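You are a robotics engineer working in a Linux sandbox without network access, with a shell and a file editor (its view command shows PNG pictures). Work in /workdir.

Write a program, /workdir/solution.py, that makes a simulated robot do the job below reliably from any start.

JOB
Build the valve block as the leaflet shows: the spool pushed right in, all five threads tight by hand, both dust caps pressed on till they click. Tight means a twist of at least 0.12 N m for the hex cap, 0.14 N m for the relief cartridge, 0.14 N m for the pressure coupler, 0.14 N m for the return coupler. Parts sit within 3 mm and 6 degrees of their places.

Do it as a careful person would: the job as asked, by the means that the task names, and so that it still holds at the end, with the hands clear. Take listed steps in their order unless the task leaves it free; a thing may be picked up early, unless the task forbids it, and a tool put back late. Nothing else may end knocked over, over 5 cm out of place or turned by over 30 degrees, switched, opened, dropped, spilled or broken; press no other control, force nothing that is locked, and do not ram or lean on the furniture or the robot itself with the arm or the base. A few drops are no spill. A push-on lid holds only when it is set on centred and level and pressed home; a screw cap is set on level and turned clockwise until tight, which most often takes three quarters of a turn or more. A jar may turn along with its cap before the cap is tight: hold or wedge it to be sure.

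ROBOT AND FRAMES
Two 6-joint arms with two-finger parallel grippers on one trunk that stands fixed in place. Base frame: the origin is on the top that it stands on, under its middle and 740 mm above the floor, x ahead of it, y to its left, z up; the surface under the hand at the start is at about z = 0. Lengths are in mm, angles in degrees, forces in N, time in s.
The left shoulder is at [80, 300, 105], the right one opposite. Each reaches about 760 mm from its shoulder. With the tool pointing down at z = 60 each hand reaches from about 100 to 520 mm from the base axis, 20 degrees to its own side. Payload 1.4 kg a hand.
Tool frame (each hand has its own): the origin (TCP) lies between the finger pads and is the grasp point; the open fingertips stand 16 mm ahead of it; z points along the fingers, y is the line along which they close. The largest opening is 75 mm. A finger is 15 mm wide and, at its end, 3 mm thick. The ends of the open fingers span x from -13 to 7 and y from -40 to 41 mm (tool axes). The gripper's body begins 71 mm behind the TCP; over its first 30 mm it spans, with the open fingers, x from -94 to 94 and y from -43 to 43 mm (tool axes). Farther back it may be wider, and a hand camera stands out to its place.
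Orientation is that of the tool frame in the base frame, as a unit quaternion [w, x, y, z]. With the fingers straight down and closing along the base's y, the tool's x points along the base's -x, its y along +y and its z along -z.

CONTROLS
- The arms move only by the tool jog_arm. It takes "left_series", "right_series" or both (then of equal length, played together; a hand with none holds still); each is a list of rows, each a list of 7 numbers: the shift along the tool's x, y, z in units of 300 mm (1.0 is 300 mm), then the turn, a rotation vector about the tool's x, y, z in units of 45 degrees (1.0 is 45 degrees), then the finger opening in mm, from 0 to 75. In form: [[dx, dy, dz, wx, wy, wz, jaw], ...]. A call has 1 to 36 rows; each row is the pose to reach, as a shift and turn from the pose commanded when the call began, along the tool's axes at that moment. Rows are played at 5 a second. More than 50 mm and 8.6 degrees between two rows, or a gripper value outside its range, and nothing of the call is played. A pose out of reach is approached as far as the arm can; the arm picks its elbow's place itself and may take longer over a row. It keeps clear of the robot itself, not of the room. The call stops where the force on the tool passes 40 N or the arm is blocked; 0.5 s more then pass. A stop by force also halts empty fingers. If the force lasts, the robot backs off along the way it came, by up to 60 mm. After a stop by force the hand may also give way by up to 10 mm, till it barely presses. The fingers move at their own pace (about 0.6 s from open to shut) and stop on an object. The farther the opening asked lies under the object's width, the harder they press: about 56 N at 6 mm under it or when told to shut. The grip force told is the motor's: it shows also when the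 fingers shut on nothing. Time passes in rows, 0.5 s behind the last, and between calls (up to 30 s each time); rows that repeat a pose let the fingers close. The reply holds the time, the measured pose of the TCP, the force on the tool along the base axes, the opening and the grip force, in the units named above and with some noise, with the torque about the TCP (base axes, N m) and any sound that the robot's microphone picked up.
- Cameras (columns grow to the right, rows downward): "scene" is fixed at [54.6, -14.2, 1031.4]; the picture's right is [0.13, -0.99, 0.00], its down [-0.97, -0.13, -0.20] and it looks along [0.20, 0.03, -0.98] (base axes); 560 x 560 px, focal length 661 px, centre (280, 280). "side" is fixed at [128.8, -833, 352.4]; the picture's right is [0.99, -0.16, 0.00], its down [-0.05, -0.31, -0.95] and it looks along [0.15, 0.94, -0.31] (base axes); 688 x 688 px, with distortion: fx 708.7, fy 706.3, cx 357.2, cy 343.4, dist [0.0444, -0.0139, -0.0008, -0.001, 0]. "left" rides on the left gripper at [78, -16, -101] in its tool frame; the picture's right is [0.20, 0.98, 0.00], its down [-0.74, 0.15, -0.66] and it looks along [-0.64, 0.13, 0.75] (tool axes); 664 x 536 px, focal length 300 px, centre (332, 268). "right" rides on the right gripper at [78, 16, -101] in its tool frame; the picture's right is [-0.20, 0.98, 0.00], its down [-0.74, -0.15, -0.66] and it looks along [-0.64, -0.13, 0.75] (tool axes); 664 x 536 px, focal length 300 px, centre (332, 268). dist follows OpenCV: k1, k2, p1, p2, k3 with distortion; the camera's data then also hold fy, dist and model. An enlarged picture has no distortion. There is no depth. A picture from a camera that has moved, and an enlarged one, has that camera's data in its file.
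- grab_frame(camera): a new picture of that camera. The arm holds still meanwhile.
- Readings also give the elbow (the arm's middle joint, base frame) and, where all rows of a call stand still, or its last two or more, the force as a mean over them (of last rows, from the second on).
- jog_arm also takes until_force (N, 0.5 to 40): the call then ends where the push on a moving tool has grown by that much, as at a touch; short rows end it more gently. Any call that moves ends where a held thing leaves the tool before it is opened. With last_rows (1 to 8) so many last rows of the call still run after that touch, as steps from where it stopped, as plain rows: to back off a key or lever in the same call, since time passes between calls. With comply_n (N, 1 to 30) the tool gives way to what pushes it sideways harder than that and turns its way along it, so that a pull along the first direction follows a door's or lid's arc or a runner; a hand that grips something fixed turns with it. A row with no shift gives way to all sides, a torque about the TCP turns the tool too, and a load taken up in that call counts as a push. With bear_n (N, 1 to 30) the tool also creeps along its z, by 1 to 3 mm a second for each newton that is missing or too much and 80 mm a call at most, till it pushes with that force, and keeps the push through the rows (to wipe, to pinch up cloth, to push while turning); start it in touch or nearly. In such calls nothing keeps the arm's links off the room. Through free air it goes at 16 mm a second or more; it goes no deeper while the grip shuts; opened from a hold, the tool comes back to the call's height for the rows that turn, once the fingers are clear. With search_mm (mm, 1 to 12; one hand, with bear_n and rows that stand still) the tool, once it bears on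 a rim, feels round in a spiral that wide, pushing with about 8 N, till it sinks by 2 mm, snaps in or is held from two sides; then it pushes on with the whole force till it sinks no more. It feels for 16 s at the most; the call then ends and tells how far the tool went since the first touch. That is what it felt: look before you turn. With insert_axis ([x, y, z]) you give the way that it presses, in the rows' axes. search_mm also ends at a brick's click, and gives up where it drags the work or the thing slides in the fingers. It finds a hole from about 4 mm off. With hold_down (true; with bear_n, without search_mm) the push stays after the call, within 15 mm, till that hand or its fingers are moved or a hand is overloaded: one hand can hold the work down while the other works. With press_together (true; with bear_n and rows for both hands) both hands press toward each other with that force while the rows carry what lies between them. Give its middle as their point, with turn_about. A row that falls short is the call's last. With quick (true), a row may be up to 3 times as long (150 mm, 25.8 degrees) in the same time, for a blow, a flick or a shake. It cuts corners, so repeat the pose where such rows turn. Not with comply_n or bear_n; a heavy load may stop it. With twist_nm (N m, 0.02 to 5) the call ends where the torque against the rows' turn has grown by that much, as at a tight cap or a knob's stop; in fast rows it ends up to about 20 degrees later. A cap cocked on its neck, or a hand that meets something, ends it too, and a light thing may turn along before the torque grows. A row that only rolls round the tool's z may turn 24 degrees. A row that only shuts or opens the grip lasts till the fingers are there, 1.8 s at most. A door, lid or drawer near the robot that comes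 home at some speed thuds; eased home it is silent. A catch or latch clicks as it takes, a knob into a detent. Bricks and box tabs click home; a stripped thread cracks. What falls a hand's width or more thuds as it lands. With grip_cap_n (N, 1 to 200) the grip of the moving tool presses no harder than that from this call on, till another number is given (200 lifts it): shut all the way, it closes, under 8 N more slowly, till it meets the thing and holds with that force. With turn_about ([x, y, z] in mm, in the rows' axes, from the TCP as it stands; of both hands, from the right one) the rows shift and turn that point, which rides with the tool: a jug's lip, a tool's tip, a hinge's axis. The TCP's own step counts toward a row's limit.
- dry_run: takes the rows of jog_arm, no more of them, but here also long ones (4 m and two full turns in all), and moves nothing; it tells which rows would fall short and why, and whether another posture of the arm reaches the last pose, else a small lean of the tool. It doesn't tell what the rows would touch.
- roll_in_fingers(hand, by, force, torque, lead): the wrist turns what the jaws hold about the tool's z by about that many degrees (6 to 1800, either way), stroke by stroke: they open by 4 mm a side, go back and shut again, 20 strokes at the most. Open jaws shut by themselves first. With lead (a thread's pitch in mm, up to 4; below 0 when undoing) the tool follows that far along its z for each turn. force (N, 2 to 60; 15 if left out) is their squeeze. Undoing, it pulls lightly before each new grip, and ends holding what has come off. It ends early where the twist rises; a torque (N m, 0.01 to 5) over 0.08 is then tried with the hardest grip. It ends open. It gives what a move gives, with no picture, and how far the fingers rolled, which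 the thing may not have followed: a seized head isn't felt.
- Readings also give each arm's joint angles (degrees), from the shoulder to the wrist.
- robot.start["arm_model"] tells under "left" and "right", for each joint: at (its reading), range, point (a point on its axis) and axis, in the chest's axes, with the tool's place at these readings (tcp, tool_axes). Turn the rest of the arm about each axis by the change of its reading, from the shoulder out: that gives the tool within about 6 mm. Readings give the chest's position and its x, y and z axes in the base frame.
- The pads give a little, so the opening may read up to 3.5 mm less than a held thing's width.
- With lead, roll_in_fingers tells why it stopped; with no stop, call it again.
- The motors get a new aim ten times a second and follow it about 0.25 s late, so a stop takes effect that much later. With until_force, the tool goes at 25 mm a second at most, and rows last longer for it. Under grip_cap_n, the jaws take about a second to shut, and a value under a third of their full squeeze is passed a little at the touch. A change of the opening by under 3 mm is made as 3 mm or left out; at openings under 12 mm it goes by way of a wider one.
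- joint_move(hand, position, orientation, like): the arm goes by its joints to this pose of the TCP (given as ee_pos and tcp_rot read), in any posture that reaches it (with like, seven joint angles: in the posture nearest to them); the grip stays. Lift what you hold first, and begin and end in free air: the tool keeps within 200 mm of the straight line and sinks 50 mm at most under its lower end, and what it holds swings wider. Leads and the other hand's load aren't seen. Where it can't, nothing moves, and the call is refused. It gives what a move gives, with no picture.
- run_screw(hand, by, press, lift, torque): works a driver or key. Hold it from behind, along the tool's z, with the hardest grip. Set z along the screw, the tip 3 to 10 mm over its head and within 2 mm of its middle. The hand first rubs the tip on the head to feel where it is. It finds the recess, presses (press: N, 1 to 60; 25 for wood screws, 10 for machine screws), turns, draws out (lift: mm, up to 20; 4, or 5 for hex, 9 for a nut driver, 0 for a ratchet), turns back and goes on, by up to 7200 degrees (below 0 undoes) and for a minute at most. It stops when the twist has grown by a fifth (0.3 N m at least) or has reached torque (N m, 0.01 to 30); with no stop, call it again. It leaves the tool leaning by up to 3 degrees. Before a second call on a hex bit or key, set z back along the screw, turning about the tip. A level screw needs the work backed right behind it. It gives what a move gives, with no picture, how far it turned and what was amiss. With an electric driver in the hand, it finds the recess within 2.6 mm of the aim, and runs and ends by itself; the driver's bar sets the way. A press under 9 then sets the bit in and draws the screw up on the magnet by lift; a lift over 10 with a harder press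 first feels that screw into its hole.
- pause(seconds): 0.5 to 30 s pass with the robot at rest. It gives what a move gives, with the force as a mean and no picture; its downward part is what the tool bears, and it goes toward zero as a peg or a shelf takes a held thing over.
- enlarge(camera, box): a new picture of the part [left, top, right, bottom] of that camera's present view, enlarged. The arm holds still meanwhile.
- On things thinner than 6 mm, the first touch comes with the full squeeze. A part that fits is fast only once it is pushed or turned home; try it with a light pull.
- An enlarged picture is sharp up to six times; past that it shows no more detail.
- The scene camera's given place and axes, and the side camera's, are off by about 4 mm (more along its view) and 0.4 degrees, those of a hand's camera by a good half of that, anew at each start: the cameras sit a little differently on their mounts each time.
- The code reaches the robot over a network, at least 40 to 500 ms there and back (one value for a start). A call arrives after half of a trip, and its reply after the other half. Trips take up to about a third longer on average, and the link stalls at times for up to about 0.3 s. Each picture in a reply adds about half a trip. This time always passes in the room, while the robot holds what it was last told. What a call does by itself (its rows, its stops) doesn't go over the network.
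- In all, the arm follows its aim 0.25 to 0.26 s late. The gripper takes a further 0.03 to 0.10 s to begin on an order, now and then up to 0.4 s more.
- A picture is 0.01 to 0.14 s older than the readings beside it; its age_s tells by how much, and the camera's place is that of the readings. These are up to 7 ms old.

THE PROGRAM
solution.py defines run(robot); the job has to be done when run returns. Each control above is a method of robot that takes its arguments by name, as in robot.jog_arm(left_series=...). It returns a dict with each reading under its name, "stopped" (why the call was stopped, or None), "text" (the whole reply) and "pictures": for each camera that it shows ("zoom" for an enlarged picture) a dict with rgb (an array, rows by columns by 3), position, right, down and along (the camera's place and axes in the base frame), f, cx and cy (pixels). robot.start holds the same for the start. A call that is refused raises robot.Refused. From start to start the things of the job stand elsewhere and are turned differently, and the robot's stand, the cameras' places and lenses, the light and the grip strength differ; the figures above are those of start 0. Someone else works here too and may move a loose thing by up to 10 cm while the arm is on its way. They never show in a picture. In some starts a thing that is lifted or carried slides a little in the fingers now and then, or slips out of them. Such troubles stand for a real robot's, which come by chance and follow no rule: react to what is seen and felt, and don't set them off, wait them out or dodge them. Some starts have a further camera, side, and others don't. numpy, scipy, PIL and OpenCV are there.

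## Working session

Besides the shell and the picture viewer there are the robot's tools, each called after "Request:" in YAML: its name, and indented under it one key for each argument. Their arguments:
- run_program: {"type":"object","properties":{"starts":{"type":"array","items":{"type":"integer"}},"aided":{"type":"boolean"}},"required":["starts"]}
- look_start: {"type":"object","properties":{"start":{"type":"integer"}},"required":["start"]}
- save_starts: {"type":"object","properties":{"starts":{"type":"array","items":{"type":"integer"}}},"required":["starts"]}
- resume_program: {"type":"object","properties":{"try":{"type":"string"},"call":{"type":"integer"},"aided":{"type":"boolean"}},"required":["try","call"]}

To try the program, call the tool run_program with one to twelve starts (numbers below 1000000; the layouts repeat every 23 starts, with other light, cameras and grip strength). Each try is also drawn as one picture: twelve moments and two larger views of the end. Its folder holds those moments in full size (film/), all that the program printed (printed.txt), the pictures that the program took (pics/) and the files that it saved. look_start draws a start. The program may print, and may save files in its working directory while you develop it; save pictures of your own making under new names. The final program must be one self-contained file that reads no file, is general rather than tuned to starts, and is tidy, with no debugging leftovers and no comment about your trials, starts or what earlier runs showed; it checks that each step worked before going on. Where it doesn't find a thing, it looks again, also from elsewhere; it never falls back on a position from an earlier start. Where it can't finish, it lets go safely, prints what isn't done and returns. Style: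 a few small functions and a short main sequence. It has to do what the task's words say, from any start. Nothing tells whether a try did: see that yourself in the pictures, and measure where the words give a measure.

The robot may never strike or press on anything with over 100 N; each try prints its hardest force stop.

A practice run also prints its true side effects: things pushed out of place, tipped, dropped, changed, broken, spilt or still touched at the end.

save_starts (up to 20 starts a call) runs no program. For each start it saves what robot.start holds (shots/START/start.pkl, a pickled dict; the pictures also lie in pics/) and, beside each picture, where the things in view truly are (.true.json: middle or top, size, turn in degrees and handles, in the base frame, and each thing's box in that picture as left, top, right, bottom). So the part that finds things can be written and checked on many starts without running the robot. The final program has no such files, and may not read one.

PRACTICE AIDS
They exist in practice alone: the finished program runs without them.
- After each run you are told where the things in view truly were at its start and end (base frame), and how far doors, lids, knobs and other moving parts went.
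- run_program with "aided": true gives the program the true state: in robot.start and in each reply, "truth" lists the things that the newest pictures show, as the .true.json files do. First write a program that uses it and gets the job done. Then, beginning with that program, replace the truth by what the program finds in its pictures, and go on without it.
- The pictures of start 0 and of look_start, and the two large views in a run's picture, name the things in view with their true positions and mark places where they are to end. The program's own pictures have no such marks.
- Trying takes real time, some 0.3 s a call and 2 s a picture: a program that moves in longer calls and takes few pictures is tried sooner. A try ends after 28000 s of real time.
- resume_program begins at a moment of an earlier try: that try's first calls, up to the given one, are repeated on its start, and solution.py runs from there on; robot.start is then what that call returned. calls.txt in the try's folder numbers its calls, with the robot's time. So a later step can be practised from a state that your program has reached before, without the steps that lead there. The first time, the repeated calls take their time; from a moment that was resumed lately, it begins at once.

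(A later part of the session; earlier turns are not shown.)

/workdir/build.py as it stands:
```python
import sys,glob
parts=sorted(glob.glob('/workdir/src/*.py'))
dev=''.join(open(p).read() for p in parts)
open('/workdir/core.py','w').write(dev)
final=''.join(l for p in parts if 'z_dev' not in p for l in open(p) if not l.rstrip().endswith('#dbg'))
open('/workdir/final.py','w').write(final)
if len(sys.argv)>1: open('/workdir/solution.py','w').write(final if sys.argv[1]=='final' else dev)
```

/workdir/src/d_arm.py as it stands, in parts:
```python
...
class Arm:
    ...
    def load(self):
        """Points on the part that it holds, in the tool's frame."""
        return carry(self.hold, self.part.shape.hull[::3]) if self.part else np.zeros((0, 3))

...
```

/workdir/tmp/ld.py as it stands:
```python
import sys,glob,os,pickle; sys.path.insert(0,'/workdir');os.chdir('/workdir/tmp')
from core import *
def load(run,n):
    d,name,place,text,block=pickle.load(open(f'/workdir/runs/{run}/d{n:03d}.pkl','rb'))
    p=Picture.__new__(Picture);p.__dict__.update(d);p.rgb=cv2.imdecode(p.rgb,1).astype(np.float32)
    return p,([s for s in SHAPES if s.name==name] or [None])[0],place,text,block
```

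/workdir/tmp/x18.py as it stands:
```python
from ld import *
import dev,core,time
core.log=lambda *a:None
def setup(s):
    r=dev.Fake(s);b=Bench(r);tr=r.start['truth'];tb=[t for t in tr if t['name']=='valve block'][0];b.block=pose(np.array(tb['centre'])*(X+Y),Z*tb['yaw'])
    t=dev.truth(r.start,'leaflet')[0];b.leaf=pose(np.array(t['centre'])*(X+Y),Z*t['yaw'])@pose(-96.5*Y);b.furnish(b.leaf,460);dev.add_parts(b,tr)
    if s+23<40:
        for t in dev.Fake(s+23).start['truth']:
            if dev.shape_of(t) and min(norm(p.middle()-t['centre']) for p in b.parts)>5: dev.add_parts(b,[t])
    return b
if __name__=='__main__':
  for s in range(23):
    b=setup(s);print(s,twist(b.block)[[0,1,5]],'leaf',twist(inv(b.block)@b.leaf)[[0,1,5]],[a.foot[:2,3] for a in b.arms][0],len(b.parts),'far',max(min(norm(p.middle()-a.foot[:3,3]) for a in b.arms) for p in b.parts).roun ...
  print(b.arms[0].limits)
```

```bash
cd /workdir; for n in 128 136 135 127 131 151; do echo "=== $n"; tmp/L 026_start$n 260 | grep '!!\|==\|move\|block error\|drift' | cut -c1-260 | head -24; done
```

```text
=== 128
148/19 drift [2.7 -4.7 0.] [array([-0. , 0.6, 0.8, 4.4, 0.9, 0.4, -0. , 0. , 0. , 0.3, 0.7, 0. , 26.1, -1.1, -1.6, 0.4, -1.2, -0. , 1.9, 3. , -2.3, -0.2, -0.3, -0.]), array([0.1, 0.6, -1.3, -2.1, -0.6, 0.4, -0. , 0. , 0.1, 0.1, 0.6, 0. , -5.6, -7.2, -1.7, 0.2,
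148/19 block error [1.2 0. 0. 0. -0. 0.2]
150/19 == red dust cap at P [140.2 281.4 9.]
162/23 move right 61 True [74.2 45.8 73.2 20.4 -31. -29.1]
226/32 == ok
=== 136
140/18 drift [-7.8 -9.8 0.] [array([0.8, 0.1, -0.5, -1. , 1.5, -6. , 0. , 0. , 0.1, 0.1, 0.7, -0. , -14.2, -5. , -2.4, 0.3, -1. , 0. , -4. , -0.7, 0.2, 0. , -0. , -0.1]), array([0.9, -0.1, 0. , 0.8, 1.5, 0.2, 0. , 0.1, -0. , 0.2, 0.6, -0. , 0. , -10.4, -2.3, 0
140/18 block error [0.5 0.8 0. -0. -0. 0.5]
141/18 == return coupler at T [58.9 -138. 14.]
155/22 move right 56 True [72.6 -15.8 141. 58.1 -25.5 -59.3]
195/25 == ok
195/25 == red dust cap at P [40. 175.8 9.]
207/29 move left 40 True [-88.6 -1.9 133.8 64. 1.9 -5.3]
210/29 !! dry left [-88.6 -1.3 134.5 62.7 1.9 -5.4] 15 row 12, 13, 14, 15 (row 12: the arm would meet the robot's body; short by 8.0 mm and 0.0 degrees; another posture of the arm reaches the last pose)
211/29 !! dry left [-88.6 -1.3 134.5 62.7 1.9 -5.4] 16 row 13, 14, 15, 16 (row 13: the arm would meet the robot's body; short by 8.0 mm and 0.0 degrees; another posture of the arm reaches the last pose)
212/30 !! dry left [-88.6 -1.3 134.5 62.7 1.9 -5.4] 28 row 25, 26, 27, 28 (row 25: the arm would meet the robot's body; short by 7.0 mm and 0.0 degrees; another posture of the arm reaches the last pose)
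212/30 !! dry left [-88.6 -1.3 134.5 62.7 1.9 -5.4] 17 row 14, 15, 16, 17 (row 14: the arm would meet the robot's body; short by 5.0 mm and 0.0 degrees; another posture of the arm reaches the last pose)
212/30 !! no approach left [-88.6 -1.9 133.8 64. 1.9 -5.3]
213/31 move left 55 True [-131.6 3.8 136.2 66.1 -17.9 37.6]
225/35 !! dry left [-131.6 4.6 136.8 64.8 -17.8 37.6] 36 row 34, 35, 36 (row 34: the arm would meet the robot's body; short by 12.0 mm and 1.0 degrees; no clear posture reaches the last pose from here)
227/37 !! no approach left [-131.6 3.8 136.2 66.1 -17.9 37.6]
227/38 move left 57 True [-91.7 -19. 142.7 57.4 -1.1 -8.9]
232/39 !! dry left [-91.7 -18.5 143.6 56. -1.1 -8.9] 16 row 13, 14, 15, 16 (row 13: the arm would meet the robot's body; short by 10.0 mm and 0.0 degrees; no clear posture reaches the last pose from here; i
232/39 !! dry left [-91.7 -18.5 143.6 56. -1.1 -8.9] 18 row 16, 17, 18 (row 16: the arm would meet the robot's body; short by 11.0 mm and 0.0 degrees; no clear posture reaches the last pose from here; it do
234/39 !! dry left [-91.7 -18.5 143.6 56. -1.1 -8.9] 36 row 34, 35, 36 (row 34: the arm would meet the robot's body; short by 4.0 mm and 0.0 degrees; no clear posture reaches the last pose from here; it doe
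234/40 !! dry left [-91.7 -18.5 143.6 56. -1.1 -8.9] 30 row 27, 28, 29, 30 (row 27: the arm would meet the robot's body; short by 7.0 mm and 0.0 degrees; no clear posture reaches the last pose from here; it
234/40 !! no approach left [-91.7 -19. 142.7 57.4 -1.1 -8.9]
235/41 move left 58 True [-129.9 -16.2 144.9 61.6 -12.8 57.]
244/45 !! dry left [-129.9 -15.6 145.8 60.1 -12.8 57.] 35 row 31, 32, 33, 34, 35 (row 31: the arm would meet the robot's body; short by 6.0 mm and 3.0 degrees; no clear posture reaches the last pose from here
248/47 !! dry left [-129.9 -15.6 145.8 60.1 -12.8 57.] 36 row 33, 34, 35, 36 (row 33: the arm would meet the robot's body; short by 5.0 mm and 3.0 degrees; no clear posture reaches the last pose from here)
=== 135
150/20 drift [7.4 -1.6 0.] [array([0.4, 1.4, -0.5, 3.1, 2.2, -2. , -0. , 0. , 0. , 0.2, 0.3, 0. , 23. , 5. , -3.6, 0.3, -1.5, 0. , -1.1, 1.6, -0.4, -0.2, -0. , -0.]), array([-0.1, 0.7, 0. , -3.9, -0.5, 1.7, -0. , 0. , 0.1, 0.2, 1.2, -0. , -6.1, -3.7, 3.8, 0.4,
150/20 block error [-0.4 0.9 0. 0. -0. -0.]
152/20 == return coupler at T [65.7 -104.5 14.]
166/25 move right 24 True [50.2 -17.8 147.4 55.1 -44.1 -93.3]
215/30 == ok
215/30 == red dust cap at P [143. 292.5 9.]
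229/33 move left 64 True [13.8 1.9 140.2 65.5 4.3 -9.7]
271/35 == ok
=== 127
196/29 drift [-1.5 -23.9 0.] [array([0. , 0.7, 0.7, 2.4, -0.8, 0.4, -0. , 0. , 0.1, 0.3, 0.6, -0. , 15.6, -26.7, -1.5, -0.2, -1.3, 0. , 2.3, 3.5, -2.7, 0.2, 0.1, -0.]), array([-0.1, 0.7, -0.3, 2. , -0.8, 2.7, -0. , 0. , 0.1, 0.3, 0.6, -0. , 10.2, -27.7, -4. , 
196/29 block error [-0.7 1. 0. 0. -0. -0.]
197/29 == relief cartridge at RV [80.9 -121.2 13.]
222/42 move right 51 False [88.7 -10.5 136.3 51.4 -0.5 -26.5]
277/45 == ok
277/45 == pressure coupler at P [80. -36.2 12.]
294/52 move right 39 True [89.2 -20.8 146.3 20.5 2.8 3.2]
342/56 == ok
=== 131
154/20 drift [-2.6 -13.8 0.] [array([0. , 0.6, -0.3, -0.4, -0.2, 1.9, 0. , 0.1, 0.1, 0.3, -0. , 0. , -0.1, -13.4, 0.4, 0.2, -1. , 0. , -0.3, -1.1, 1.1, 0.4, 0.1, 0.]), array([0.5, 0.9, -0.8, 4.4, 1.9, -3.8, 0. , 0. , 0.1, 0.1, 0.4, -0. , 16.5, -11.4, -4.8, -0.
154/20 block error [-0.5 0.2 0. 0. -0. -0.3]
156/20 == spring at CV1 [79.5 484.1 8.]
162/22 move left 27 True [89.9 -7. 134.8 49.9 -1.6 -27.]
194/25 == ok
194/25 == relief cartridge at RV [69.8 82.1 13.]
207/29 move right 47 True [81.8 14.6 109. 35. -22.3 -6.9]
250/32 == ok
250/32 == red dust cap at P [17.3 444.4 9.]
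264/35 move left 7 True [112.6 -14.1 139.5 53.2 -1.1 -21.4]
299/38 == ok
=== 151
137/17 drift [5.1 3.1 0.] [array([-0. , 0.3, 0.4, 4.4, 0.9, 0.4, 0. , 0.1, 0.1, 0.1, 0.6, -0. , 28.5, 6.7, -1.2, 0.5, -1.1, 0. , -0. , -1.4, -2. , 0. , 0.1, 0.]), array([0. , 0.5, -1. , -2.3, -0.4, 0.6, 0. , 0. , 0.1, 0.2, 0.7, 0. , -3.6, 1.1, -0.9, 0.3, -0.7,
137/17 block error [1.1 0.2 0. 0. 0. 0.2]
138/17 == red dust cap at P [140.4 281.5 9.]
168/33 move right 51 False [73.5 57.7 47. 48. -36.6 -46.3]
219/34 == ok
```

```bash
cd /workdir; tmp/L 026_start136 200 | grep -v '!! dry' | sed -n '/red dust cap at P/,$p' | head -70;  tmp/L 026_start151 200 | sed -n '/red dust cap at P/,$p' | head -40
```

```text
195/25 == red dust cap at P [40. 175.8 9.]
206/28 rivals [('red ', 0, 0.91, 1.56), ('red ', 179, 0.52, 0.92), ('red ', 90, 0.29, 0.25)]
206/28 #8 red dust cap 1.56
207/29 direct left 40.41705870385922
207/29 move left 40 True [-88.6 -1.9 133.8 64. 1.9 -5.3]
207/29 play 23.792648574130176 23.8 [8.8 8.8 8.8 8.8]
212/30 !! no approach left [-88.6 -1.9 133.8 64. 1.9 -5.3]
213/31 direct left 54.68266924340597
213/31 move left 55 True [-131.6 3.8 136.2 66.1 -17.9 37.6]
213/31 play 23.79264857413015 23.8 [5.3 5.9 6.4 7.]
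227/37 !! no approach left [-131.6 3.8 136.2 66.1 -17.9 37.6]
227/38 direct left 57.213588531735276
227/38 move left 57 True [-91.7 -19. 142.7 57.4 -1.1 -8.9]
227/38 play 23.792648574130183 23.8 [8.8 8.8 8.8 8.8]
234/40 !! no approach left [-91.7 -19. 142.7 57.4 -1.1 -8.9]
235/41 direct left 57.58318102517997
235/41 move left 58 True [-129.9 -16.2 144.9 61.6 -12.8 57.]
235/41 play 23.792648574130173 23.8 [3.8 4.7 5.4 6.1]
248/47 !! no approach left [-129.9 -16.2 144.9 61.6 -12.8 57.]
249/48 direct left 57.883317573712795
249/48 move left 58 True [-124.6 -11.2 141.4 62. -11.1 47.3]
249/48 play 23.79264857413015 23.8 [4.4 5.2 5.8 6.3]
261/53 !! no approach left [-124.6 -11.2 141.4 62. -11.1 47.3]
262/54 direct right 60.77084020605736
262/54 move right 61 True [99. 26.3 99.3 19.9 23.6 33.3]
262/54 play 23.792648574130183 23.8 [9. 9. 9. 9.]
286/58 #9 pre 0.77
286/58 pre 0.77 [1.5 -0.5 -1.8]
295/58 settle [1.2 1.6 1.9 2.5 2.2 1. 1.9 0.4]
297/58 grip 22.9 23.792648574130183
299/58 !! lag [98. 23.2 95. 26.8 23.2 32.6] [98.3 26.3 99.4 20.6 23. 32.9] [0. 0. 0. 0. 0. 0.]
302/58 !! short right [98. 23.2 95. 26.8 23.2 32.6] [98.3 26.3 99.4 20.6 23. 32.9] row 3 (row 3: the arm would meet the robot's body; short by 6.0 mm and 0.0 degrees)
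303/58 !! setback the right arm was stopped: it fell short
325/62 #10 hand 0.75
325/62 in hand 0.75 [-2.8 0. 0.6] 1.1 22.9
337/62 == blue dust cap at T [129.4 349.7 11.]
353/64 rivals [('blue', 0, 0.71, 0.95), ('blue', 0, 0.68, 0.89), ('blue', 60, 0.36, 0.42)]
353/64 #11 blue dust cap 0.95
354/65 direct left 28.614240479115818
354/65 move left 29 True [54.5 4.4 137.3 69.5 6.7 -9.5]
354/65 play 25.77576248215881 25.8 [11.8 11.8 11.8 11.8]
359/66 !! no approach left [54.5 4.4 137.3 69.5 6.7 -9.5]
360/67 direct left 29.405616007390382
360/67 move left 29 True [50.5 -12.7 143.4 65.7 3.5 -14.9]
360/67 play 25.775762482158843 25.8 [11.7 11.7 11.7 11.8]
363/68 !! no approach left [50.5 -12.7 143.4 65.7 3.5 -14.9]
364/69 direct left 47.44266327493588
364/69 move left 47 True [63.5 1.5 140. 68.6 9.3 -14.9]
364/69 play 25.775762482158807 25.8 [11.7 11.7 11.7 11.7]
369/69 !! no approach left [63.5 1.5 140. 68.6 9.3 -14.9]
369/70 direct left 59.841007742599686
369/70 move left 60 True [65.9 12.7 136.2 71.3 11.3 -11.]
369/70 play 25.775762482158832 25.8 [5.8 5.8 5.8 5.8]
374/71 !! no approach left [65.9 12.7 136.2 71.3 11.3 -11.]
375/72 direct left 61.04011326670282
375/72 move left 61 True [56.2 15.4 133.1 72.8 8.2 -6.6]
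375/72 play 25.775762482158807 25.8 [5.7 5.7 5.7 5.7]
380/73 !! no approach left [56.2 15.4 133.1 72.8 8.2 -6.6]
381/74 direct left 63.259296066725454
381/74 move left 63 True [46.6 17.2 130.8 74. 4.9 -2.2]
381/74 play 25.775762482158836 25.8 [5.8 5.8 5.8 5.8]
390/76 #12 pre 0.42
390/76 pre 0.42 [0.7 2.1 0.]
394/76 settle [2.1 1. 1.1 0.3]
396/76 grip 24.5 25.775762482158836
401/76 slid? 0.51 0.55
401/76 #13 hand 0.51
401/76 in hand 0.51 [-0.2 -0.2 0.2] 0.1 24.5
412/78 slid? 0.54 0.55
412/78 #14 hand 0.54
138/17 == red dust cap at P [140.4 281.5 9.]
154/20 rivals [('red ', 0, 0.9, 1.44), ('red ', 179, 0.52, 0.79), ('red ', 88, 0.32, 0.3)]
154/20 #4 red dust cap 1.44
155/20 direct right 71.95388005076222
168/33 move right 51 False [73.5 57.7 47. 48. -36.6 -46.3]
168/33 play 23.68387516327175 23.8 [4.4 4.5 4.6 4.7]
190/33 #5 pre 0.79
190/33 pre 0.79 [2.7 -0.7 -2.1]
191/33 settle [0.5]
193/33 grip 23.1 23.68387516327175
199/33 #6 hand 0.56
199/33 in hand 0.56 [-2.9 0.1 0.5] 0.4 23.1
208/34 #7 hand 0.73
208/34 in hand 0.73 [-0.9 -0.2 1.2] 0.1 23.1
219/34 == ok
```

```bash
cd /workdir; cp -r src src_bak_0650; cat tmp/x15.py; python3 - <<'EOF'
import json,glob
for n in (15,38):
    f=glob.glob(f'/workdir/shots/{n}/**/*scene*.true.json',recursive=True)
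    print(n,f)
    for t in json.load(open(f[0])) if isinstance(json.load(open(f[0])),list) else json.load(open(f[0]))['things']: print(t['name'],t.get('centre'),t.get('yaw'))
EOF
```

```text
from x18 import *
for s in map(int,sys.argv[1:]):
    t0=time.time();b=setup(s);out=[]
    for st in STEPS:
        ps=[p for p in b.parts if p.shape is st.shape and not p.fitted]
        if not ps: out.append('?');continue
        p=ps[0];mouth=b.block@st.local;goal,hover=mouth@pose(-st.entry*Z),pose((st.entry+8)*mouth[:3,2]);o=''
        if st.shape is SPOOL: p.place=max(dev.truth_poses(p.truth),key=lambda P:P[:3,2]@b.block[:3,0])
        try:
            for k in range(4):
                p.tries=1;m,d=plan_move(b,p,goal,pose(15*Z)@hover);o+='%d%s'%(m.cost,'' if d else '>')
                if d: break
                p.place=m.put@inv(m.take)@p.place
            p.place=mouth@pose(-st.seat*Z);p.fitted=True
            if st.kind==SCREW: o+='/%d'%plan_strokes(b,p,p.place)[2]
        except Setback as e: o+='FAIL';p.place=mouth@pose(-st.seat*Z);p.fitted=True
        out.append(o)
    print(s,' '.join(out),round(time.time()-t0),flush=True)
15 ['/workdir/shots/15/pics/000_scene.true.json']
poppet [177.0, -35.0, 9.0] -6.0
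poppet spring [590.0, -81.0, 8.0] -85.0
poppet [402.0, 7.0, 9.0] 176.0
poppet spring [334.0, 143.0, 8.0] 14.0
control spool [768.0, -25.0, 23.0] -90.0
hex cap [277.0, 163.0, 10.0] -33.0
hex cap [372.0, 186.0, 10.0] -140.0
relief cartridge [531.0, -142.0, 13.0] -62.0
pressure coupler [758.0, -194.0, 12.0] 6.0
return coupler [489.0, 143.0, 14.0] 44.0
dust cap [321.0, -137.0, 9.0] -59.0
dust cap [136.0, 43.0, 11.0] 72.0
leaflet [506.0, 341.0, 133.0] -6.0
valve block [520.0, 25.0, 34.0] 0.0
seal box [105.0, 453.0, 30.0] -10.0
38 ['/workdir/shots/38/pics/000_scene.true.json']
poppet [177.0, -35.0, 9.0] -6.0
poppet spring [590.0, -81.0, 8.0] -85.0
poppet [402.0, 7.0, 9.0] 176.0
poppet spring [334.0, 143.0, 8.0] 14.0
control spool [768.0, -25.0, 23.0] -90.0
hex cap [277.0, 163.0, 10.0] -33.0
hex cap [372.0, 186.0, 10.0] -140.0
relief cartridge [531.0, -142.0, 13.0] -62.0
pressure coupler [758.0, -194.0, 12.0] 6.0
return coupler [489.0, 143.0, 14.0] 44.0
dust cap [321.0, -137.0, 9.0] -59.0
dust cap [136.0, 43.0, 11.0] 72.0
leaflet [506.0, 341.0, 133.0] -6.0
valve block [520.0, 25.0, 34.0] 0.0
seal box [105.0, 453.0, 30.0] -10.0
```

Request:
look_start:
  start: 15

```text
time: 0.0
left_ee_pos: [388.0, 220.4, 115.4]
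left_tcp_rot: [-0.007, 0.0, 1.0, -0.003]
left_force: [-0.7, -0.3, 1.1]
left_ft_torque: [-0.01, -0.02, -0.02]
left_opening: 74.9
left_finger_force: 0.0
left_joint angles: [11.8, 25.0, 0.0, 76.3, 79.4, 89.5, 11.8]
left_elbow: [189.0, 273.1, 344.2]
right_ee_pos: [397.2, -296.0, 124.9]
right_tcp_rot: [-0.009, 0.0, 1.0, 0.003]
right_force: [-0.1, -0.1, -0.9]
right_ft_torque: [0.0, 0.01, 0.02]
right_opening: 74.9
right_finger_force: 0.1
right_joint angles: [0.5, 25.6, 0.0, 73.3, 82.1, 89.7, 0.5]
right_elbow: [194.1, -299.0, 343.0]
chest position: [0.0, 0.0, 105.0]
chest axes: [[1.0, 0.0, 0.0], [0.0, 1.0, 0.0], [0.0, 0.0, 1.0]]
pictures: runs/027_start15/pics/000_scene.png, runs/027_start15/pics/000_right.png, runs/027_start15/pics/000_left.png, runs/027_start15/pics/000_side.png
```

View /workdir/runs/027_start15/pics/000_side.png

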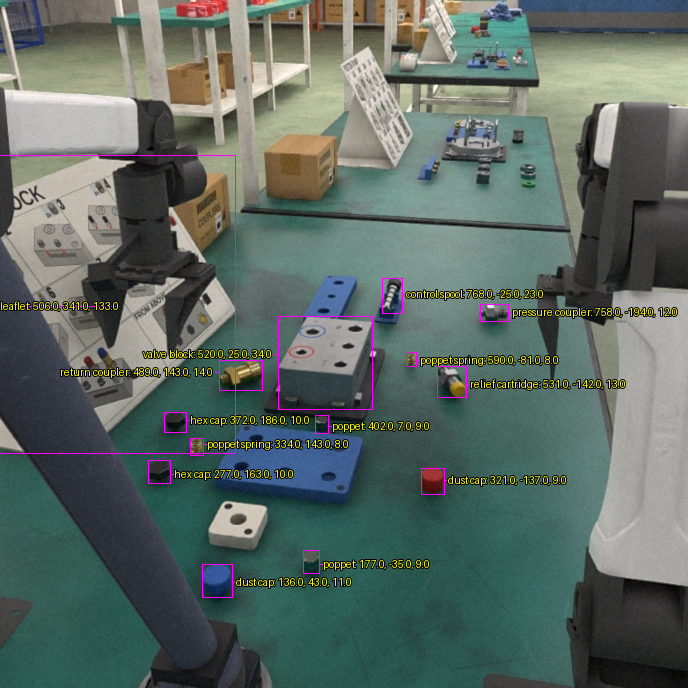

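```bash
cd /workdir; python3 build.py dev; cat tmp/x18.py; cd tmp; timeout 550 python3 x15.py 15
```

```text
from ld import *
import dev,core,time
core.log=lambda *a:None
def setup(s):
    r=dev.Fake(s);b=Bench(r);tr=r.start['truth'];tb=[t for t in tr if t['name']=='valve block'][0];b.block=pose(np.array(tb['centre'])*(X+Y),Z*tb['yaw'])
    t=dev.truth(r.start,'leaflet')[0];b.leaf=pose(np.array(t['centre'])*(X+Y),Z*t['yaw'])@pose(-96.5*Y);b.furnish(b.leaf,460);dev.add_parts(b,tr)
    if s+23<40:
        for t in dev.Fake(s+23).start['truth']:
            if dev.shape_of(t) and min(norm(p.middle()-t['centre']) for p in b.parts)>5: dev.add_parts(b,[t])
    return b
if __name__=='__main__':
  for s in range(23):
    b=setup(s);print(s,twist(b.block)[[0,1,5]],'leaf',twist(inv(b.block)@b.leaf)[[0,1,5]],[a.foot[:2,3] for a in b.arms][0],len(b.parts),'far',max(min(norm(p.middle()-a.foot[:3,3]) for a in b.arms) for p in b.parts).round(),'near',min(min(norm(p.middle()-a.foot[:3,3]) for a in b.arms) for p in b.parts).round())
  print(b.arms[0].limits)
15 35 45 45 45 25/60 27/60 35/60 FAIL FAIL 61>40/80 26 31 56
```

Request:
run_program:
  starts: [200,201,202,203,204,205,206,207,208,209,210,211]

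```text
start 200: the program ran to its end; ended at 2349 s after 1313 calls; force stops 0; side effects: none; picture: runs/028_start200/film.png
truly, at the start (base frame, mm): poppet middle [360.0, 236.0, 9.0], turned 105.0 degrees; poppet spring middle [328.0, 370.0, 8.0], turned -51.0 degrees; poppet middle [206.0, 29.0, 9.0], turned 54.0 degrees; poppet spring middle [78.0, 483.0, 8.0], turned 166.0 degrees; control spool middle [175.0, -68.0, 23.0], turned 180.0 degrees; hex cap middle [344.0, 328.0, 10.0], turned -44.0 degrees; hex cap middle [317.0, 479.0, 10.0], turned 98.0 degrees; relief cartridge middle [70.0, 81.0, 13.0], turned 9.0 degrees; pressure coupler middle [421.0, -18.0, 12.0], turned -154.0 degrees; return coupler middle [369.0, 129.0, 14.0], turned -11.0 degrees; dust cap middle [16.0, 443.0, 9.0], turned 172.0 degrees; dust cap middle [230.0, 612.0, 11.0], turned -88.0 degrees; leaflet middle [525.0, 239.0, 133.0], turned -94.0 degrees; valve block middle [225.0, 180.0, 34.0], turned -90.0 degrees; carton middle [645.0, -330.0, 55.0], turned -89.0 degrees; seal box middle [653.0, 595.0, 30.0], turned -100.0 degrees
truly, at the end (base frame, mm): poppet middle [197.0, 233.0, 27.0], turned -164.0 degrees; poppet spring middle [197.0, 183.0, 44.0], turned -112.0 degrees; poppet middle [197.0, 182.0, 27.0], turned 43.0 degrees; poppet spring middle [197.0, 232.0, 44.0], turned 75.0 degrees; control spool middle [225.0, 122.0, 38.0], turned 180.0 degrees; hex cap middle [197.0, 182.0, 62.0], turned -41.0 degrees; hex cap middle [197.0, 232.0, 62.0], turned 26.0 degrees; relief cartridge middle [197.0, 130.0, 69.0], turned 114.0 degrees; pressure coupler middle [254.0, 210.0, 72.0], turned 9.0 degrees; return coupler middle [254.0, 150.0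, 77.0], turned -129.0 degrees; dust cap middle [254.0, 210.0, 88.0], turned 76.0 degrees; dust cap middle [254.0, 150.0, 105.0], turned 169.0 degrees; valve block middle [225.0, 180.0, 34.0], turned -90.0 degrees

start 201: the program ran to its end; ended at 2188 s after 1216 calls; force stops 0; side effects: none; picture: runs/028_start201/film.png
truly, at the start (base frame, mm): poppet middle [284.0, 135.0, 9.0], turned 79.0 degrees; poppet spring middle [375.0, 32.0, 8.0], turned -177.0 degrees; poppet middle [411.0, 38.0, 9.0], turned -154.0 degrees; poppet spring middle [162.0, 228.0, 8.0], turned -95.0 degrees; control spool middle [225.0, -218.0, 23.0], turned 180.0 degrees; hex cap middle [411.0, 212.0, 10.0], turned 61.0 degrees; hex cap middle [396.0, 150.0, 10.0], turned -95.0 degrees; relief cartridge middle [389.0, -281.0, 13.0], turned 114.0 degrees; pressure coupler middle [122.0, 41.0, 12.0], turned 160.0 degrees; return coupler middle [131.0, -131.0, 14.0], turned 1.0 degrees; dust cap middle [170.0, 311.0, 9.0], turned 144.0 degrees; dust cap middle [380.0, 394.0, 11.0], turned 173.0 degrees; leaflet middle [578.0, 116.0, 133.0], turned -87.0 degrees; valve block middle [275.0, 30.0, 34.0], turned -90.0 degrees; seal box middle [703.0, 445.0, 30.0], turned -100.0 degrees; carton middle [695.0, -480.0, 55.0], turned -89.0 degrees
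truly, at the end (base frame, mm): poppet spring middle [248.0, 32.0, 44.0], turned -41.0 degrees; control spool middle [275.0, -28.0, 38.0], turned 180.0 degrees; hex cap middle [247.0, 32.0, 62.0], turned -4.0 degrees; hex cap middle [247.0, 82.0, 62.0], turned -170.0 degrees; relief cartridge middle [247.0, -20.0, 69.0], turned 112.0 degrees; pressure coupler middle [304.0, 60.0, 72.0], turned -20.0 degrees; return coupler middle [304.0, 0.0, 77.0], turned -150.0 degrees; dust cap middle [304.0, 60.0, 88.0], turned -48.0 degrees; dust cap middle [304.0, 0.0, 105.0], turned 99.0 degrees

start 202: the program ran to its end; ended at 2382 s after 1266 calls; force stops 0; side effects: none; picture: runs/028_start202/film.png
truly, at the start (base frame, mm): poppet middle [303.0, -36.0, 9.0], turned -109.0 degrees; poppet spring middle [201.0, -108.0, 8.0], turned 87.0 degrees; poppet middle [149.0, -338.0, 9.0], turned 81.0 degrees; poppet spring middle [175.0, -225.0, 8.0], turned 158.0 degrees; control spool middle [225.0, -418.0, 23.0], turned 180.0 degrees; hex cap middle [415.0, 97.0, 10.0], turned 8.0 degrees; hex cap middle [405.0, -3.0, 10.0], turned -132.0 degrees; relief cartridge middle [133.0, -93.0, 13.0], turned -9.0 degrees; pressure coupler middle [528.0, -466.0, 12.0], turned 45.0 degrees; return coupler middle [400.0, -195.0, 14.0], turned 76.0 degrees; dust cap middle [68.0, 119.0, 9.0], turned 75.0 degrees; dust cap middle [318.0, 237.0, 11.0], turned 137.0 degrees; valve block middle [275.0, -170.0, 34.0], turned -90.0 degrees; leaflet middle [578.0, -162.0, 133.0], turned -84.0 degrees; seal box middle [695.0, 380.0, 30.0], turned -94.0 degrees; seal box middle [703.0, 245.0, 30.0], turned -100.0 degrees
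truly, at the end (base frame, mm): poppet middle [247.0, -118.0, 27.0], turned 32.0 degrees; poppet spring middle [248.0, -117.0, 44.0], turned -36.0 degrees; poppet spring middle [247.0, -167.0, 44.0], turned 73.0 degrees; control spool middle [275.0, -228.0, 38.0], turned 180.0 degrees; hex cap middle [247.0, -118.0, 62.0], turned -24.0 degrees; hex cap middle [247.0, -168.0, 62.0], turned 149.0 degrees; relief cartridge middle [247.0, -220.0, 69.0], turned 70.0 degrees; pressure coupler middle [304.0, -140.0, 72.0], turned -40.0 degrees; return coupler middle [304.0, -200.0, 77.0], turned 170.0 degrees; dust cap middle [304.0, -140.0, 88.0], turned 7.0 degrees; dust cap middle [304.0, -200.0, 105.0], turned 98.0 degrees

start 203: the program ran to its end; ended at 2322 s after 1279 calls; force stops 0; side effects: none; picture: runs/028_start203/film.png
truly, at the start (base frame, mm): poppet middle [128.0, 229.0, 9.0], turned 127.0 degrees; poppet spring middle [301.0, 217.0, 8.0], turned -17.0 degrees; poppet middle [135.0, 112.0, 9.0], turned 61.0 degrees; poppet spring middle [191.0, 198.0, 8.0], turned 44.0 degrees; control spool middle [175.0, -168.0, 23.0], turned 180.0 degrees; hex cap middle [379.0, 372.0, 10.0], turned 24.0 degrees; hex cap middle [385.0, 303.0, 10.0], turned -140.0 degrees; relief cartridge middle [119.0, 18.0, 13.0], turned 91.0 degrees; pressure coupler middle [221.0, -165.0, 12.0], turned 130.0 degrees; return coupler middle [62.0, -132.0, 14.0], turned -8.0 degrees; dust cap middle [-12.0, 292.0, 9.0], turned 86.0 degrees; dust cap middle [143.0, 466.0, 11.0], turned 23.0 degrees; leaflet middle [478.0, 38.0, 133.0], turned -105.0 degrees; valve block middle [225.0, 80.0, 34.0], turned -90.0 degrees; carton middle [645.0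, -430.0, 55.0], turned -89.0 degrees; seal box middle [653.0, 495.0, 30.0], turned -100.0 degrees
truly, at the end (base frame, mm): poppet middle [197.0, 133.0, 27.0], turned -6.0 degrees; poppet spring middle [196.0, 133.0, 44.0], turned -6.0 degrees; poppet middle [197.0, 82.0, 27.0], turned 3.0 degrees; poppet spring middle [196.0, 83.0, 44.0], turned -41.0 degrees; control spool middle [225.0, 22.0, 38.0], turned 180.0 degrees; hex cap middle [197.0, 82.0, 62.0], turned -60.0 degrees; hex cap middle [197.0, 132.0, 62.0], turned 129.0 degrees; relief cartridge middle [197.0, 30.0, 69.0], turned -151.0 degrees; pressure coupler middle [254.0, 110.0, 72.0], turned -20.0 degrees; return coupler middle [254.0, 50.0, 77.0], turned 108.0 degrees; dust cap middle [254.0, 110.0, 88.0], turned -60.0 degrees; dust cap middle [254.0, 50.0, 105.0], turned -110.0 degrees
poppet at CV2: the poppet isn't where it was
relief cartridge at RV: the right arm finds no free way

start 204: the program ran to its end; ended at 2633 s after 1257 calls; force stops 0; side effects: none; picture: runs/028_start204/film.png
truly, at the start (base frame, mm): poppet middle [166.0, 503.0, 9.0], turned 133.0 degrees; poppet spring middle [192.0, 157.0, 7.0], turned -100.0 degrees; poppet middle [237.0, 248.0, 7.0], turned 2.0 degrees; poppet spring middle [390.0, 118.0, 8.0], turned -150.0 degrees; control spool middle [225.0, -118.0, 23.0], turned 180.0 degrees; hex cap middle [404.0, 279.0, 10.0], turned -102.0 degrees; hex cap middle [421.0, 200.0, 10.0], turned 156.0 degrees; relief cartridge middle [394.0, 25.0, 13.0], turned 64.0 degrees; pressure coupler middle [268.0, -89.0, 12.0], turned -95.0 degrees; return coupler middle [65.0, -105.0, 14.0], turned 51.0 degrees; dust cap middle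 [142.0, 292.0, 9.0], turned -18.0 degrees; dust cap middle [258.0, 405.0, 12.0], turned 75.0 degrees; valve block middle [275.0, 130.0, 34.0], turned -90.0 degrees; leaflet middle [583.0, 158.0, 133.0], turned -86.0 degrees; carton middle [695.0, -380.0, 55.0], turned -89.0 degrees; seal box middle [703.0, 545.0, 30.0], turned -100.0 degrees
truly, at the end (base frame, mm): poppet spring middle [246.0, 133.0, 44.0], turned -165.0 degrees; poppet middle [247.0, 132.0, 27.0], turned 18.0 degrees; poppet spring middle [246.0, 182.0, 44.0], turned -171.0 degrees; control spool middle [275.0, 72.0, 38.0], turned 180.0 degrees; hex cap middle [247.0, 182.0, 62.0], turned 135.0 degrees; hex cap middle [247.0, 132.0, 62.0], turned -174.0 degrees; relief cartridge middle [247.0, 80.0, 69.0], turned -140.0 degrees; pressure coupler middle [304.0, 160.0, 72.0], turned -150.0 degrees; return coupler middle [304.0, 100.0, 77.0], turned -149.0 degrees; dust cap middle [304.0, 160.0, 88.0], turned -12.0 degrees; dust cap middle [304.0, 100.0, 105.0], turned 126.0 degrees

start 205: the program ran to its end; ended at 3187 s after 1529 calls; force stops 0; side effects: none; picture: runs/028_start205/film.png
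truly, at the start (base frame, mm): poppet middle [318.0, 135.0, 9.0], turned 96.0 degrees; poppet spring middle [279.0, 255.0, 8.0], turned -109.0 degrees; poppet middle [235.0, 98.0, 9.0], turned -171.0 degrees; poppet spring middle [300.0, -106.0, 10.0], turned 149.0 degrees; control spool middle [175.0, -268.0, 23.0], turned 180.0 degrees; hex cap middle [390.0, 225.0, 10.0], turned -2.0 degrees; hex cap middle [336.0, 60.0, 10.0], turned 58.0 degrees; relief cartridge middle [177.0, 90.0, 13.0], turned 132.0 degrees; pressure coupler middle [347.0, -9.0, 12.0], turned 98.0 degrees; return coupler middle [57.0, -136.0, 14.0], turned 44.0 degrees; dust cap middle [41.0, 178.0, 9.0], turned -59.0 degrees; dust cap middle [132.0, 351.0, 11.0], turned 157.0 degrees; leaflet middle [530.0, -76.0, 133.0], turned -96.0 degrees; seal box middle [653.0, 395.0, 30.0], turned -100.0 degrees; valve block middle [225.0, -20.0, 34.0], turned -90.0 degrees; carton middle [645.0, -530.0, 55.0], turned -89.0 degrees
truly, at the end (base frame, mm): poppet middle [197.0, 32.0, 27.0], turned 29.0 degrees; poppet spring middle [197.0, 32.0, 44.0], turned -117.0 degrees; poppet middle [197.0, -17.0, 27.0], turned 71.0 degrees; control spool middle [225.0, -78.0, 38.0], turned 180.0 degrees; hex cap middle [197.0, 32.0, 62.0], turned -40.0 degrees; hex cap middle [197.0, -18.0, 62.0], turned 110.0 degrees; relief cartridge middle [197.0, -70.0, 69.0], turned -149.0 degrees; pressure coupler middle [254.0, 10.0, 72.0], turned -31.0 degrees; return coupler middle [254.0, -50.0, 77.0], turned -144.0 degrees; dust cap middle [254.0, 10.0, 88.0], turned 99.0 degrees; dust cap middle [254.0, -50.0, 105.0], turned 146.0 degrees
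red dust cap at P: the red dust cap isn't where it was
blue dust cap at T: the left arm was stopped: it fell short

start 206: the program ran to its end; ended at 2344 s after 1285 calls; force stops 0; side effects: none; picture: runs/028_start206/film.png
truly, at the start (base frame, mm): poppet middle [148.0, 430.0, 9.0], turned -47.0 degrees; poppet spring middle [189.0, 388.0, 8.0], turned -43.0 degrees; poppet middle [276.0, 350.0, 9.0], turned 17.0 degrees; poppet spring middle [141.0, 119.0, 8.0], turned 69.0 degrees; control spool middle [225.0, -168.0, 23.0], turned 180.0 degrees; hex cap middle [387.0, 379.0, 10.0], turned -103.0 degrees; hex cap middle [405.0, 130.0, 10.0], turned -176.0 degrees; relief cartridge middle [155.0, -160.0, 13.0], turned -169.0 degrees; pressure coupler middle [278.0, -153.0, 12.0], turned 150.0 degrees; return coupler middle [395.0, -45.0, 14.0], turned 82.0 degrees; dust cap middle [141.0, 281.0, 9.0], turned 80.0 degrees; dust cap middle [146.0, 353.0, 11.0], turned 54.0 degrees; leaflet middle [590.0, 127.0, 133.0], turned -89.0 degrees; valve block middle [275.0, 80.0, 34.0], turned -90.0 degrees; carton middle [695.0, -430.0, 55.0], turned -89.0 degrees
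truly, at the end (base frame, mm): poppet middle [247.0, 132.0, 27.0], turned -95.0 degrees; poppet spring middle [246.0, 82.0, 44.0], turned -160.0 degrees; poppet middle [247.0, 82.0, 27.0], turned -100.0 degrees; poppet spring middle [248.0, 133.0, 44.0], turned 96.0 degrees; control spool middle [275.0, 22.0, 38.0], turned 180.0 degrees; hex cap middle [247.0, 82.0, 62.0], turned -170.0 degrees; hex cap middle [247.0, 132.0, 62.0], turned -175.0 degrees; relief cartridge middle [247.0, 30.0, 69.0], turned 100.0 degrees; pressure coupler middle [304.0, 110.0, 72.0], turned -20.0 degrees; return coupler middle [304.0, 50.0, 77.0], turned -147.0 degrees; dust cap middle [304.0, 110.0, 88.0], turned -101.0 degrees; dust cap middle [304.0, 50.0, 105.0], turned 179.0 degrees

start 207: the program ran to its end; ended at 2877 s after 1347 calls; force stops 0; side effects: none; picture: runs/028_start207/film.png
truly, at the start (base frame, mm): poppet middle [389.0, 129.0, 9.0], turned -5.0 degrees; poppet spring middle [403.0, 54.0, 8.0], turned 37.0 degrees; poppet middle [198.0, -43.0, 9.0], turned -176.0 degrees; poppet spring middle [195.0, 34.0, 7.0], turned 87.0 degrees; control spool middle [225.0, -218.0, 23.0], turned 180.0 degrees; hex cap middle [325.0, 252.0, 18.0], turned -90.0 degrees; hex cap middle [380.0, 198.0, 10.0], turned 44.0 degrees; relief cartridge middle [140.0, 18.0, 13.0], turned 26.0 degrees; pressure coupler middle [280.0, -345.0, 12.0], turned 114.0 degrees; return coupler middle [409.0, -194.0, 14.0], turned -2.0 degrees; dust cap middle [174.0, 306.0, 9.0], turned 26.0 degrees; dust cap middle [222.0, 357.0, 11.0], turned 74.0 degrees; valve block middle [275.0, 30.0, 34.0], turned -90.0 degrees; leaflet middle [597.0, 7.0, 133.0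], turned -72.0 degrees; seal box middle [703.0, 445.0, 30.0], turned -100.0 degrees; carton middle [695.0, -480.0, 55.0], turned -89.0 degrees
truly, at the end (base frame, mm): poppet middle [247.0, 32.0, 27.0], turned -61.0 degrees; poppet spring middle [248.0, 82.0, 44.0], turned 49.0 degrees; poppet middle [248.0, 82.0, 27.0], turned -52.0 degrees; poppet spring middle [248.0, 32.0, 44.0], turned -56.0 degrees; control spool middle [275.0, -28.0, 38.0], turned 180.0 degrees; hex cap middle [247.0, 82.0, 62.0], turned -111.0 degrees; hex cap middle [247.0, 32.0, 62.0], turned 32.0 degrees; relief cartridge middle [247.0, -20.0, 69.0], turned 79.0 degrees; pressure coupler middle [304.0, 60.0, 72.0], turned -160.0 degrees; return coupler middle [304.0, 0.0, 77.0], turned -150.0 degrees; dust cap middle [304.0, 60.0, 88.0], turned 78.0 degrees; dust cap middle [304.0, 0.0, 105.0], turned -17.0 degrees

start 208: the program ran to its end; ended at 2286 s after 1308 calls; force stops 0; side effects: none; picture: runs/028_start208/film.png
truly, at the start (base frame, mm): poppet middle [139.0, -38.0, 9.0], turned 157.0 degrees; poppet spring middle [406.0, 174.0, 8.0], turned -120.0 degrees; poppet middle [138.0, -124.0, 9.0], turned -49.0 degrees; poppet spring middle [181.0, 1.0, 8.0], turned -114.0 degrees; control spool middle [225.0, -218.0, 23.0], turned 180.0 degrees; hex cap middle [394.0, 304.0, 10.0], turned 140.0 degrees; hex cap middle [383.0, 58.0, 10.0], turned -27.0 degrees; relief cartridge middle [376.0, -343.0, 13.0], turned 173.0 degrees; pressure coupler middle [379.0, -12.0, 12.0], turned 165.0 degrees; return coupler middle [394.0, -116.0, 14.0], turned -156.0 degrees; dust cap middle [147.0, 377.0, 9.0], turned -38.0 degrees; dust cap middle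 [398.0, 238.0, 11.0], turned -40.0 degrees; valve block middle [275.0, 30.0, 34.0], turned -90.0 degrees; leaflet middle [577.0, -21.0, 133.0], turned -98.0 degrees; seal box middle [703.0, 445.0, 30.0], turned -100.0 degrees; carton middle [695.0, -480.0, 55.0], turned -89.0 degrees
truly, at the end (base frame, mm): poppet middle [247.0, 83.0, 27.0], turned -176.0 degrees; poppet spring middle [247.0, 83.0, 44.0], turned -164.0 degrees; poppet middle [247.0, 32.0, 27.0], turned 65.0 degrees; poppet spring middle [247.0, 33.0, 44.0], turned -106.0 degrees; control spool middle [275.0, -28.0, 38.0], turned 0.0 degrees; hex cap middle [247.0, 32.0, 62.0], turned -11.0 degrees; hex cap middle [247.0, 82.0, 62.0], turned 10.0 degrees; relief cartridge middle [247.0, -20.0, 69.0], turned -139.0 degrees; pressure coupler middle [304.0, 60.0, 72.0], turned -30.0 degrees; return coupler middle [304.0, 0.0, 77.0], turned -161.0 degrees; dust cap middle [304.0, 60.0, 88.0], turned 88.0 degrees; dust cap middle [304.0, 0.0, 105.0], turned -84.0 degrees
poppet at CV2: the poppet isn't where it was

start 209: the program ran to its end; ended at 2132 s after 1166 calls; force stops 0; side effects: none; picture: runs/028_start209/film.png
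truly, at the start (base frame, mm): poppet middle [354.0, 42.0, 9.0], turned 59.0 degrees; poppet spring middle [145.0, 125.0, 8.0], turned -104.0 degrees; poppet middle [356.0, 180.0, 9.0], turned 18.0 degrees; poppet spring middle [269.0, 384.0, 8.0], turned -65.0 degrees; control spool middle [225.0, -168.0, 23.0], turned 180.0 degrees; hex cap middle [371.0, 333.0, 10.0], turned -58.0 degrees; hex cap middle [429.0, 205.0, 10.0], turned -96.0 degrees; relief cartridge middle [285.0, -74.0, 15.0], turned 160.0 degrees; pressure coupler middle [392.0, 130.0, 12.0], turned 176.0 degrees; return coupler middle [152.0, -77.0, 14.0], turned -20.0 degrees; dust cap middle [137.0, 390.0, 9.0], turned -121.0 degrees; dust cap middle [435.0, 329.0, 11.0], turned 118.0 degrees; leaflet middle [571.0, 115.0, 133.0], turned -91.0 degrees; valve block middle [275.0, 80.0, 34.0], turned -90.0 degrees; carton middle [695.0, -430.0, 55.0], turned -89.0 degrees; seal box middle [703.0, 495.0, 30.0], turned -100.0 degrees
truly, at the end (base frame, mm): poppet middle [247.0, 82.0, 27.0], turned -103.0 degrees; poppet spring middle [247.0, 83.0, 44.0], turned -106.0 degrees; control spool middle [275.0, 22.0, 38.0], turned 180.0 degrees; hex cap middle [247.0, 82.0, 62.0], turned -142.0 degrees; hex cap middle [247.0, 132.0, 62.0], turned -40.0 degrees; relief cartridge middle [247.0, 30.0, 69.0], turned 76.0 degrees; pressure coupler middle [304.0, 110.0, 72.0], turned -9.0 degrees; return coupler middle [304.0, 50.0, 77.0], turned -150.0 degrees; dust cap middle [304.0, 110.0, 88.0], turned -119.0 degrees; dust cap middle [304.0, 50.0, 105.0], turned 8.0 degrees

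start 210: the program ran to its end; ended at 2619 s after 1304 calls; force stops 0; side effects: none; picture: runs/028_start210/film.png
truly, at the start (base frame, mm): poppet middle [157.0, 141.0, 9.0], turned 149.0 degrees; poppet spring middle [378.0, 108.0, 8.0], turned 127.0 degrees; poppet middle [222.0, -75.0, 9.0], turned 118.0 degrees; poppet spring middle [277.0, -73.0, 7.0], turned 169.0 degrees; control spool middle [225.0, -218.0, 23.0], turned 180.0 degrees; hex cap middle [376.0, 282.0, 10.0], turned 86.0 degrees; hex cap middle [375.0, 152.0, 10.0], turned -173.0 degrees; relief cartridge middle [127.0, 1.0, 13.0], turned -80.0 degrees; pressure coupler middle [276.0, -212.0, 12.0], turned -24.0 degrees; return coupler middle [412.0, -93.0, 14.0], turned 21.0 degrees; dust cap middle [204.0, 335.0, 9.0], turned 66.0 degrees; dust cap middle [145.0, 280.0, 11.0], turned -72.0 degrees; leaflet middle [590.0, 79.0, 133.0], turned -87.0 degrees; valve block middle [275.0, 30.0, 34.0], turned -90.0 degrees; seal box middle [703.0, 445.0, 30.0], turned -100.0 degrees; carton middle [695.0, -480.0, 55.0], turned -89.0 degrees
truly, at the end (base frame, mm): poppet middle [248.0, 82.0, 27.0], turned 173.0 degrees; poppet spring middle [248.0, 82.0, 44.0], turned 157.0 degrees; poppet middle [247.0, 33.0, 27.0], turned -152.0 degrees; poppet spring middle [246.0, 33.0, 44.0], turned 97.0 degrees; control spool middle [275.0, -28.0, 38.0], turned 180.0 degrees; hex cap middle [247.0, 32.0, 62.0], turned 140.0 degrees; hex cap middle [247.0, 82.0, 62.0], turned -171.0 degrees; relief cartridge middle [247.0, -20.0, 69.0], turned 100.0 degrees; pressure coupler middle [304.0, 60.0, 72.0], turned -141.0 degrees; return coupler middle [304.0, 0.0, 77.0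], turned -151.0 degrees; dust cap middle [304.0, 60.0, 88.0], turned -31.0 degrees; dust cap middle [304.0, 0.0, 105.0], turned 85.0 degrees

start 211: the program ran to its end; ended at 2358 s after 1222 calls; force stops 0; side effects: none; picture: runs/028_start211/film.png
truly, at the start (base frame, mm): poppet middle [109.0, 18.0, 9.0], turned 98.0 degrees; poppet spring middle [318.0, 344.0, 8.0], turned -175.0 degrees; poppet middle [348.0, 196.0, 9.0], turned -160.0 degrees; poppet spring middle [320.0, 247.0, 8.0], turned 33.0 degrees; control spool middle [175.0, -168.0, 23.0], turned 180.0 degrees; hex cap middle [403.0, 277.0, 10.0], turned 36.0 degrees; hex cap middle [222.0, 203.0, 11.0], turned -140.0 degrees; relief cartridge middle [341.0, -49.0, 13.0], turned -173.0 degrees; pressure coupler middle [348.0, 60.0, 12.0], turned 144.0 degrees; return coupler middle [181.0, -68.0, 14.0], turned 41.0 degrees; dust cap middle [164.0, 406.0, 9.0], turned -114.0 degrees; dust cap middle [208.0, 477.0, 11.0], turned 46.0 degrees; leaflet middle [494.0, 29.0, 133.0], turned -89.0 degrees; carton middle [645.0, -430.0, 55.0], turned -89.0 degrees; valve block middle [225.0, 80.0, 34.0], turned -90.0 degrees; seal box middle [653.0, 495.0, 30.0], turned -100.0 degrees
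truly, at the end (base frame, mm): poppet middle [197.0, 83.0, 27.0], turned 146.0 degrees; poppet spring middle [197.0, 82.0, 44.0], turned 121.0 degrees; poppet middle [197.0, 132.0, 27.0], turned -118.0 degrees; poppet spring middle [196.0, 133.0, 44.0], turned -6.0 degrees; control spool middle [225.0, 22.0, 38.0], turned 180.0 degrees; hex cap middle [197.0, 132.0, 62.0], turned -14.0 degrees; hex cap middle [197.0, 82.0, 62.0], turned -47.0 degrees; relief cartridge middle [197.0, 30.0, 69.0], turned -40.0 degrees; pressure coupler middle [254.0, 110.0, 72.0], turned -20.0 degrees; return coupler middle [254.0, 50.0, 77.0], turned -150.0 degrees; dust cap middle [254.0, 110.0, 88.0], turned 119.0 degrees; dust cap middle [254.0, 50.0, 105.0], turned -61.0 degrees
```

```bash
cd /workdir; tmp/L 028_start208 200 | sed -n '/== control spool/,/== pressure/p' | grep -v "settle\|lower\|feed" | head -50; grep -n "SPOOL" src/e_shapes.py
```

```text
106:SPOOL = Shape("spool", (90,), 87, 0.5, (14, 7, STEEL, ROUND, 1, 0),
112:KIT = 2 * [POPPET, SPRING, HEX_CAP] + [CARTRIDGE, SPOOL, PRESSURE, RETURN, RED_CAP, BLUE_CAP]
```

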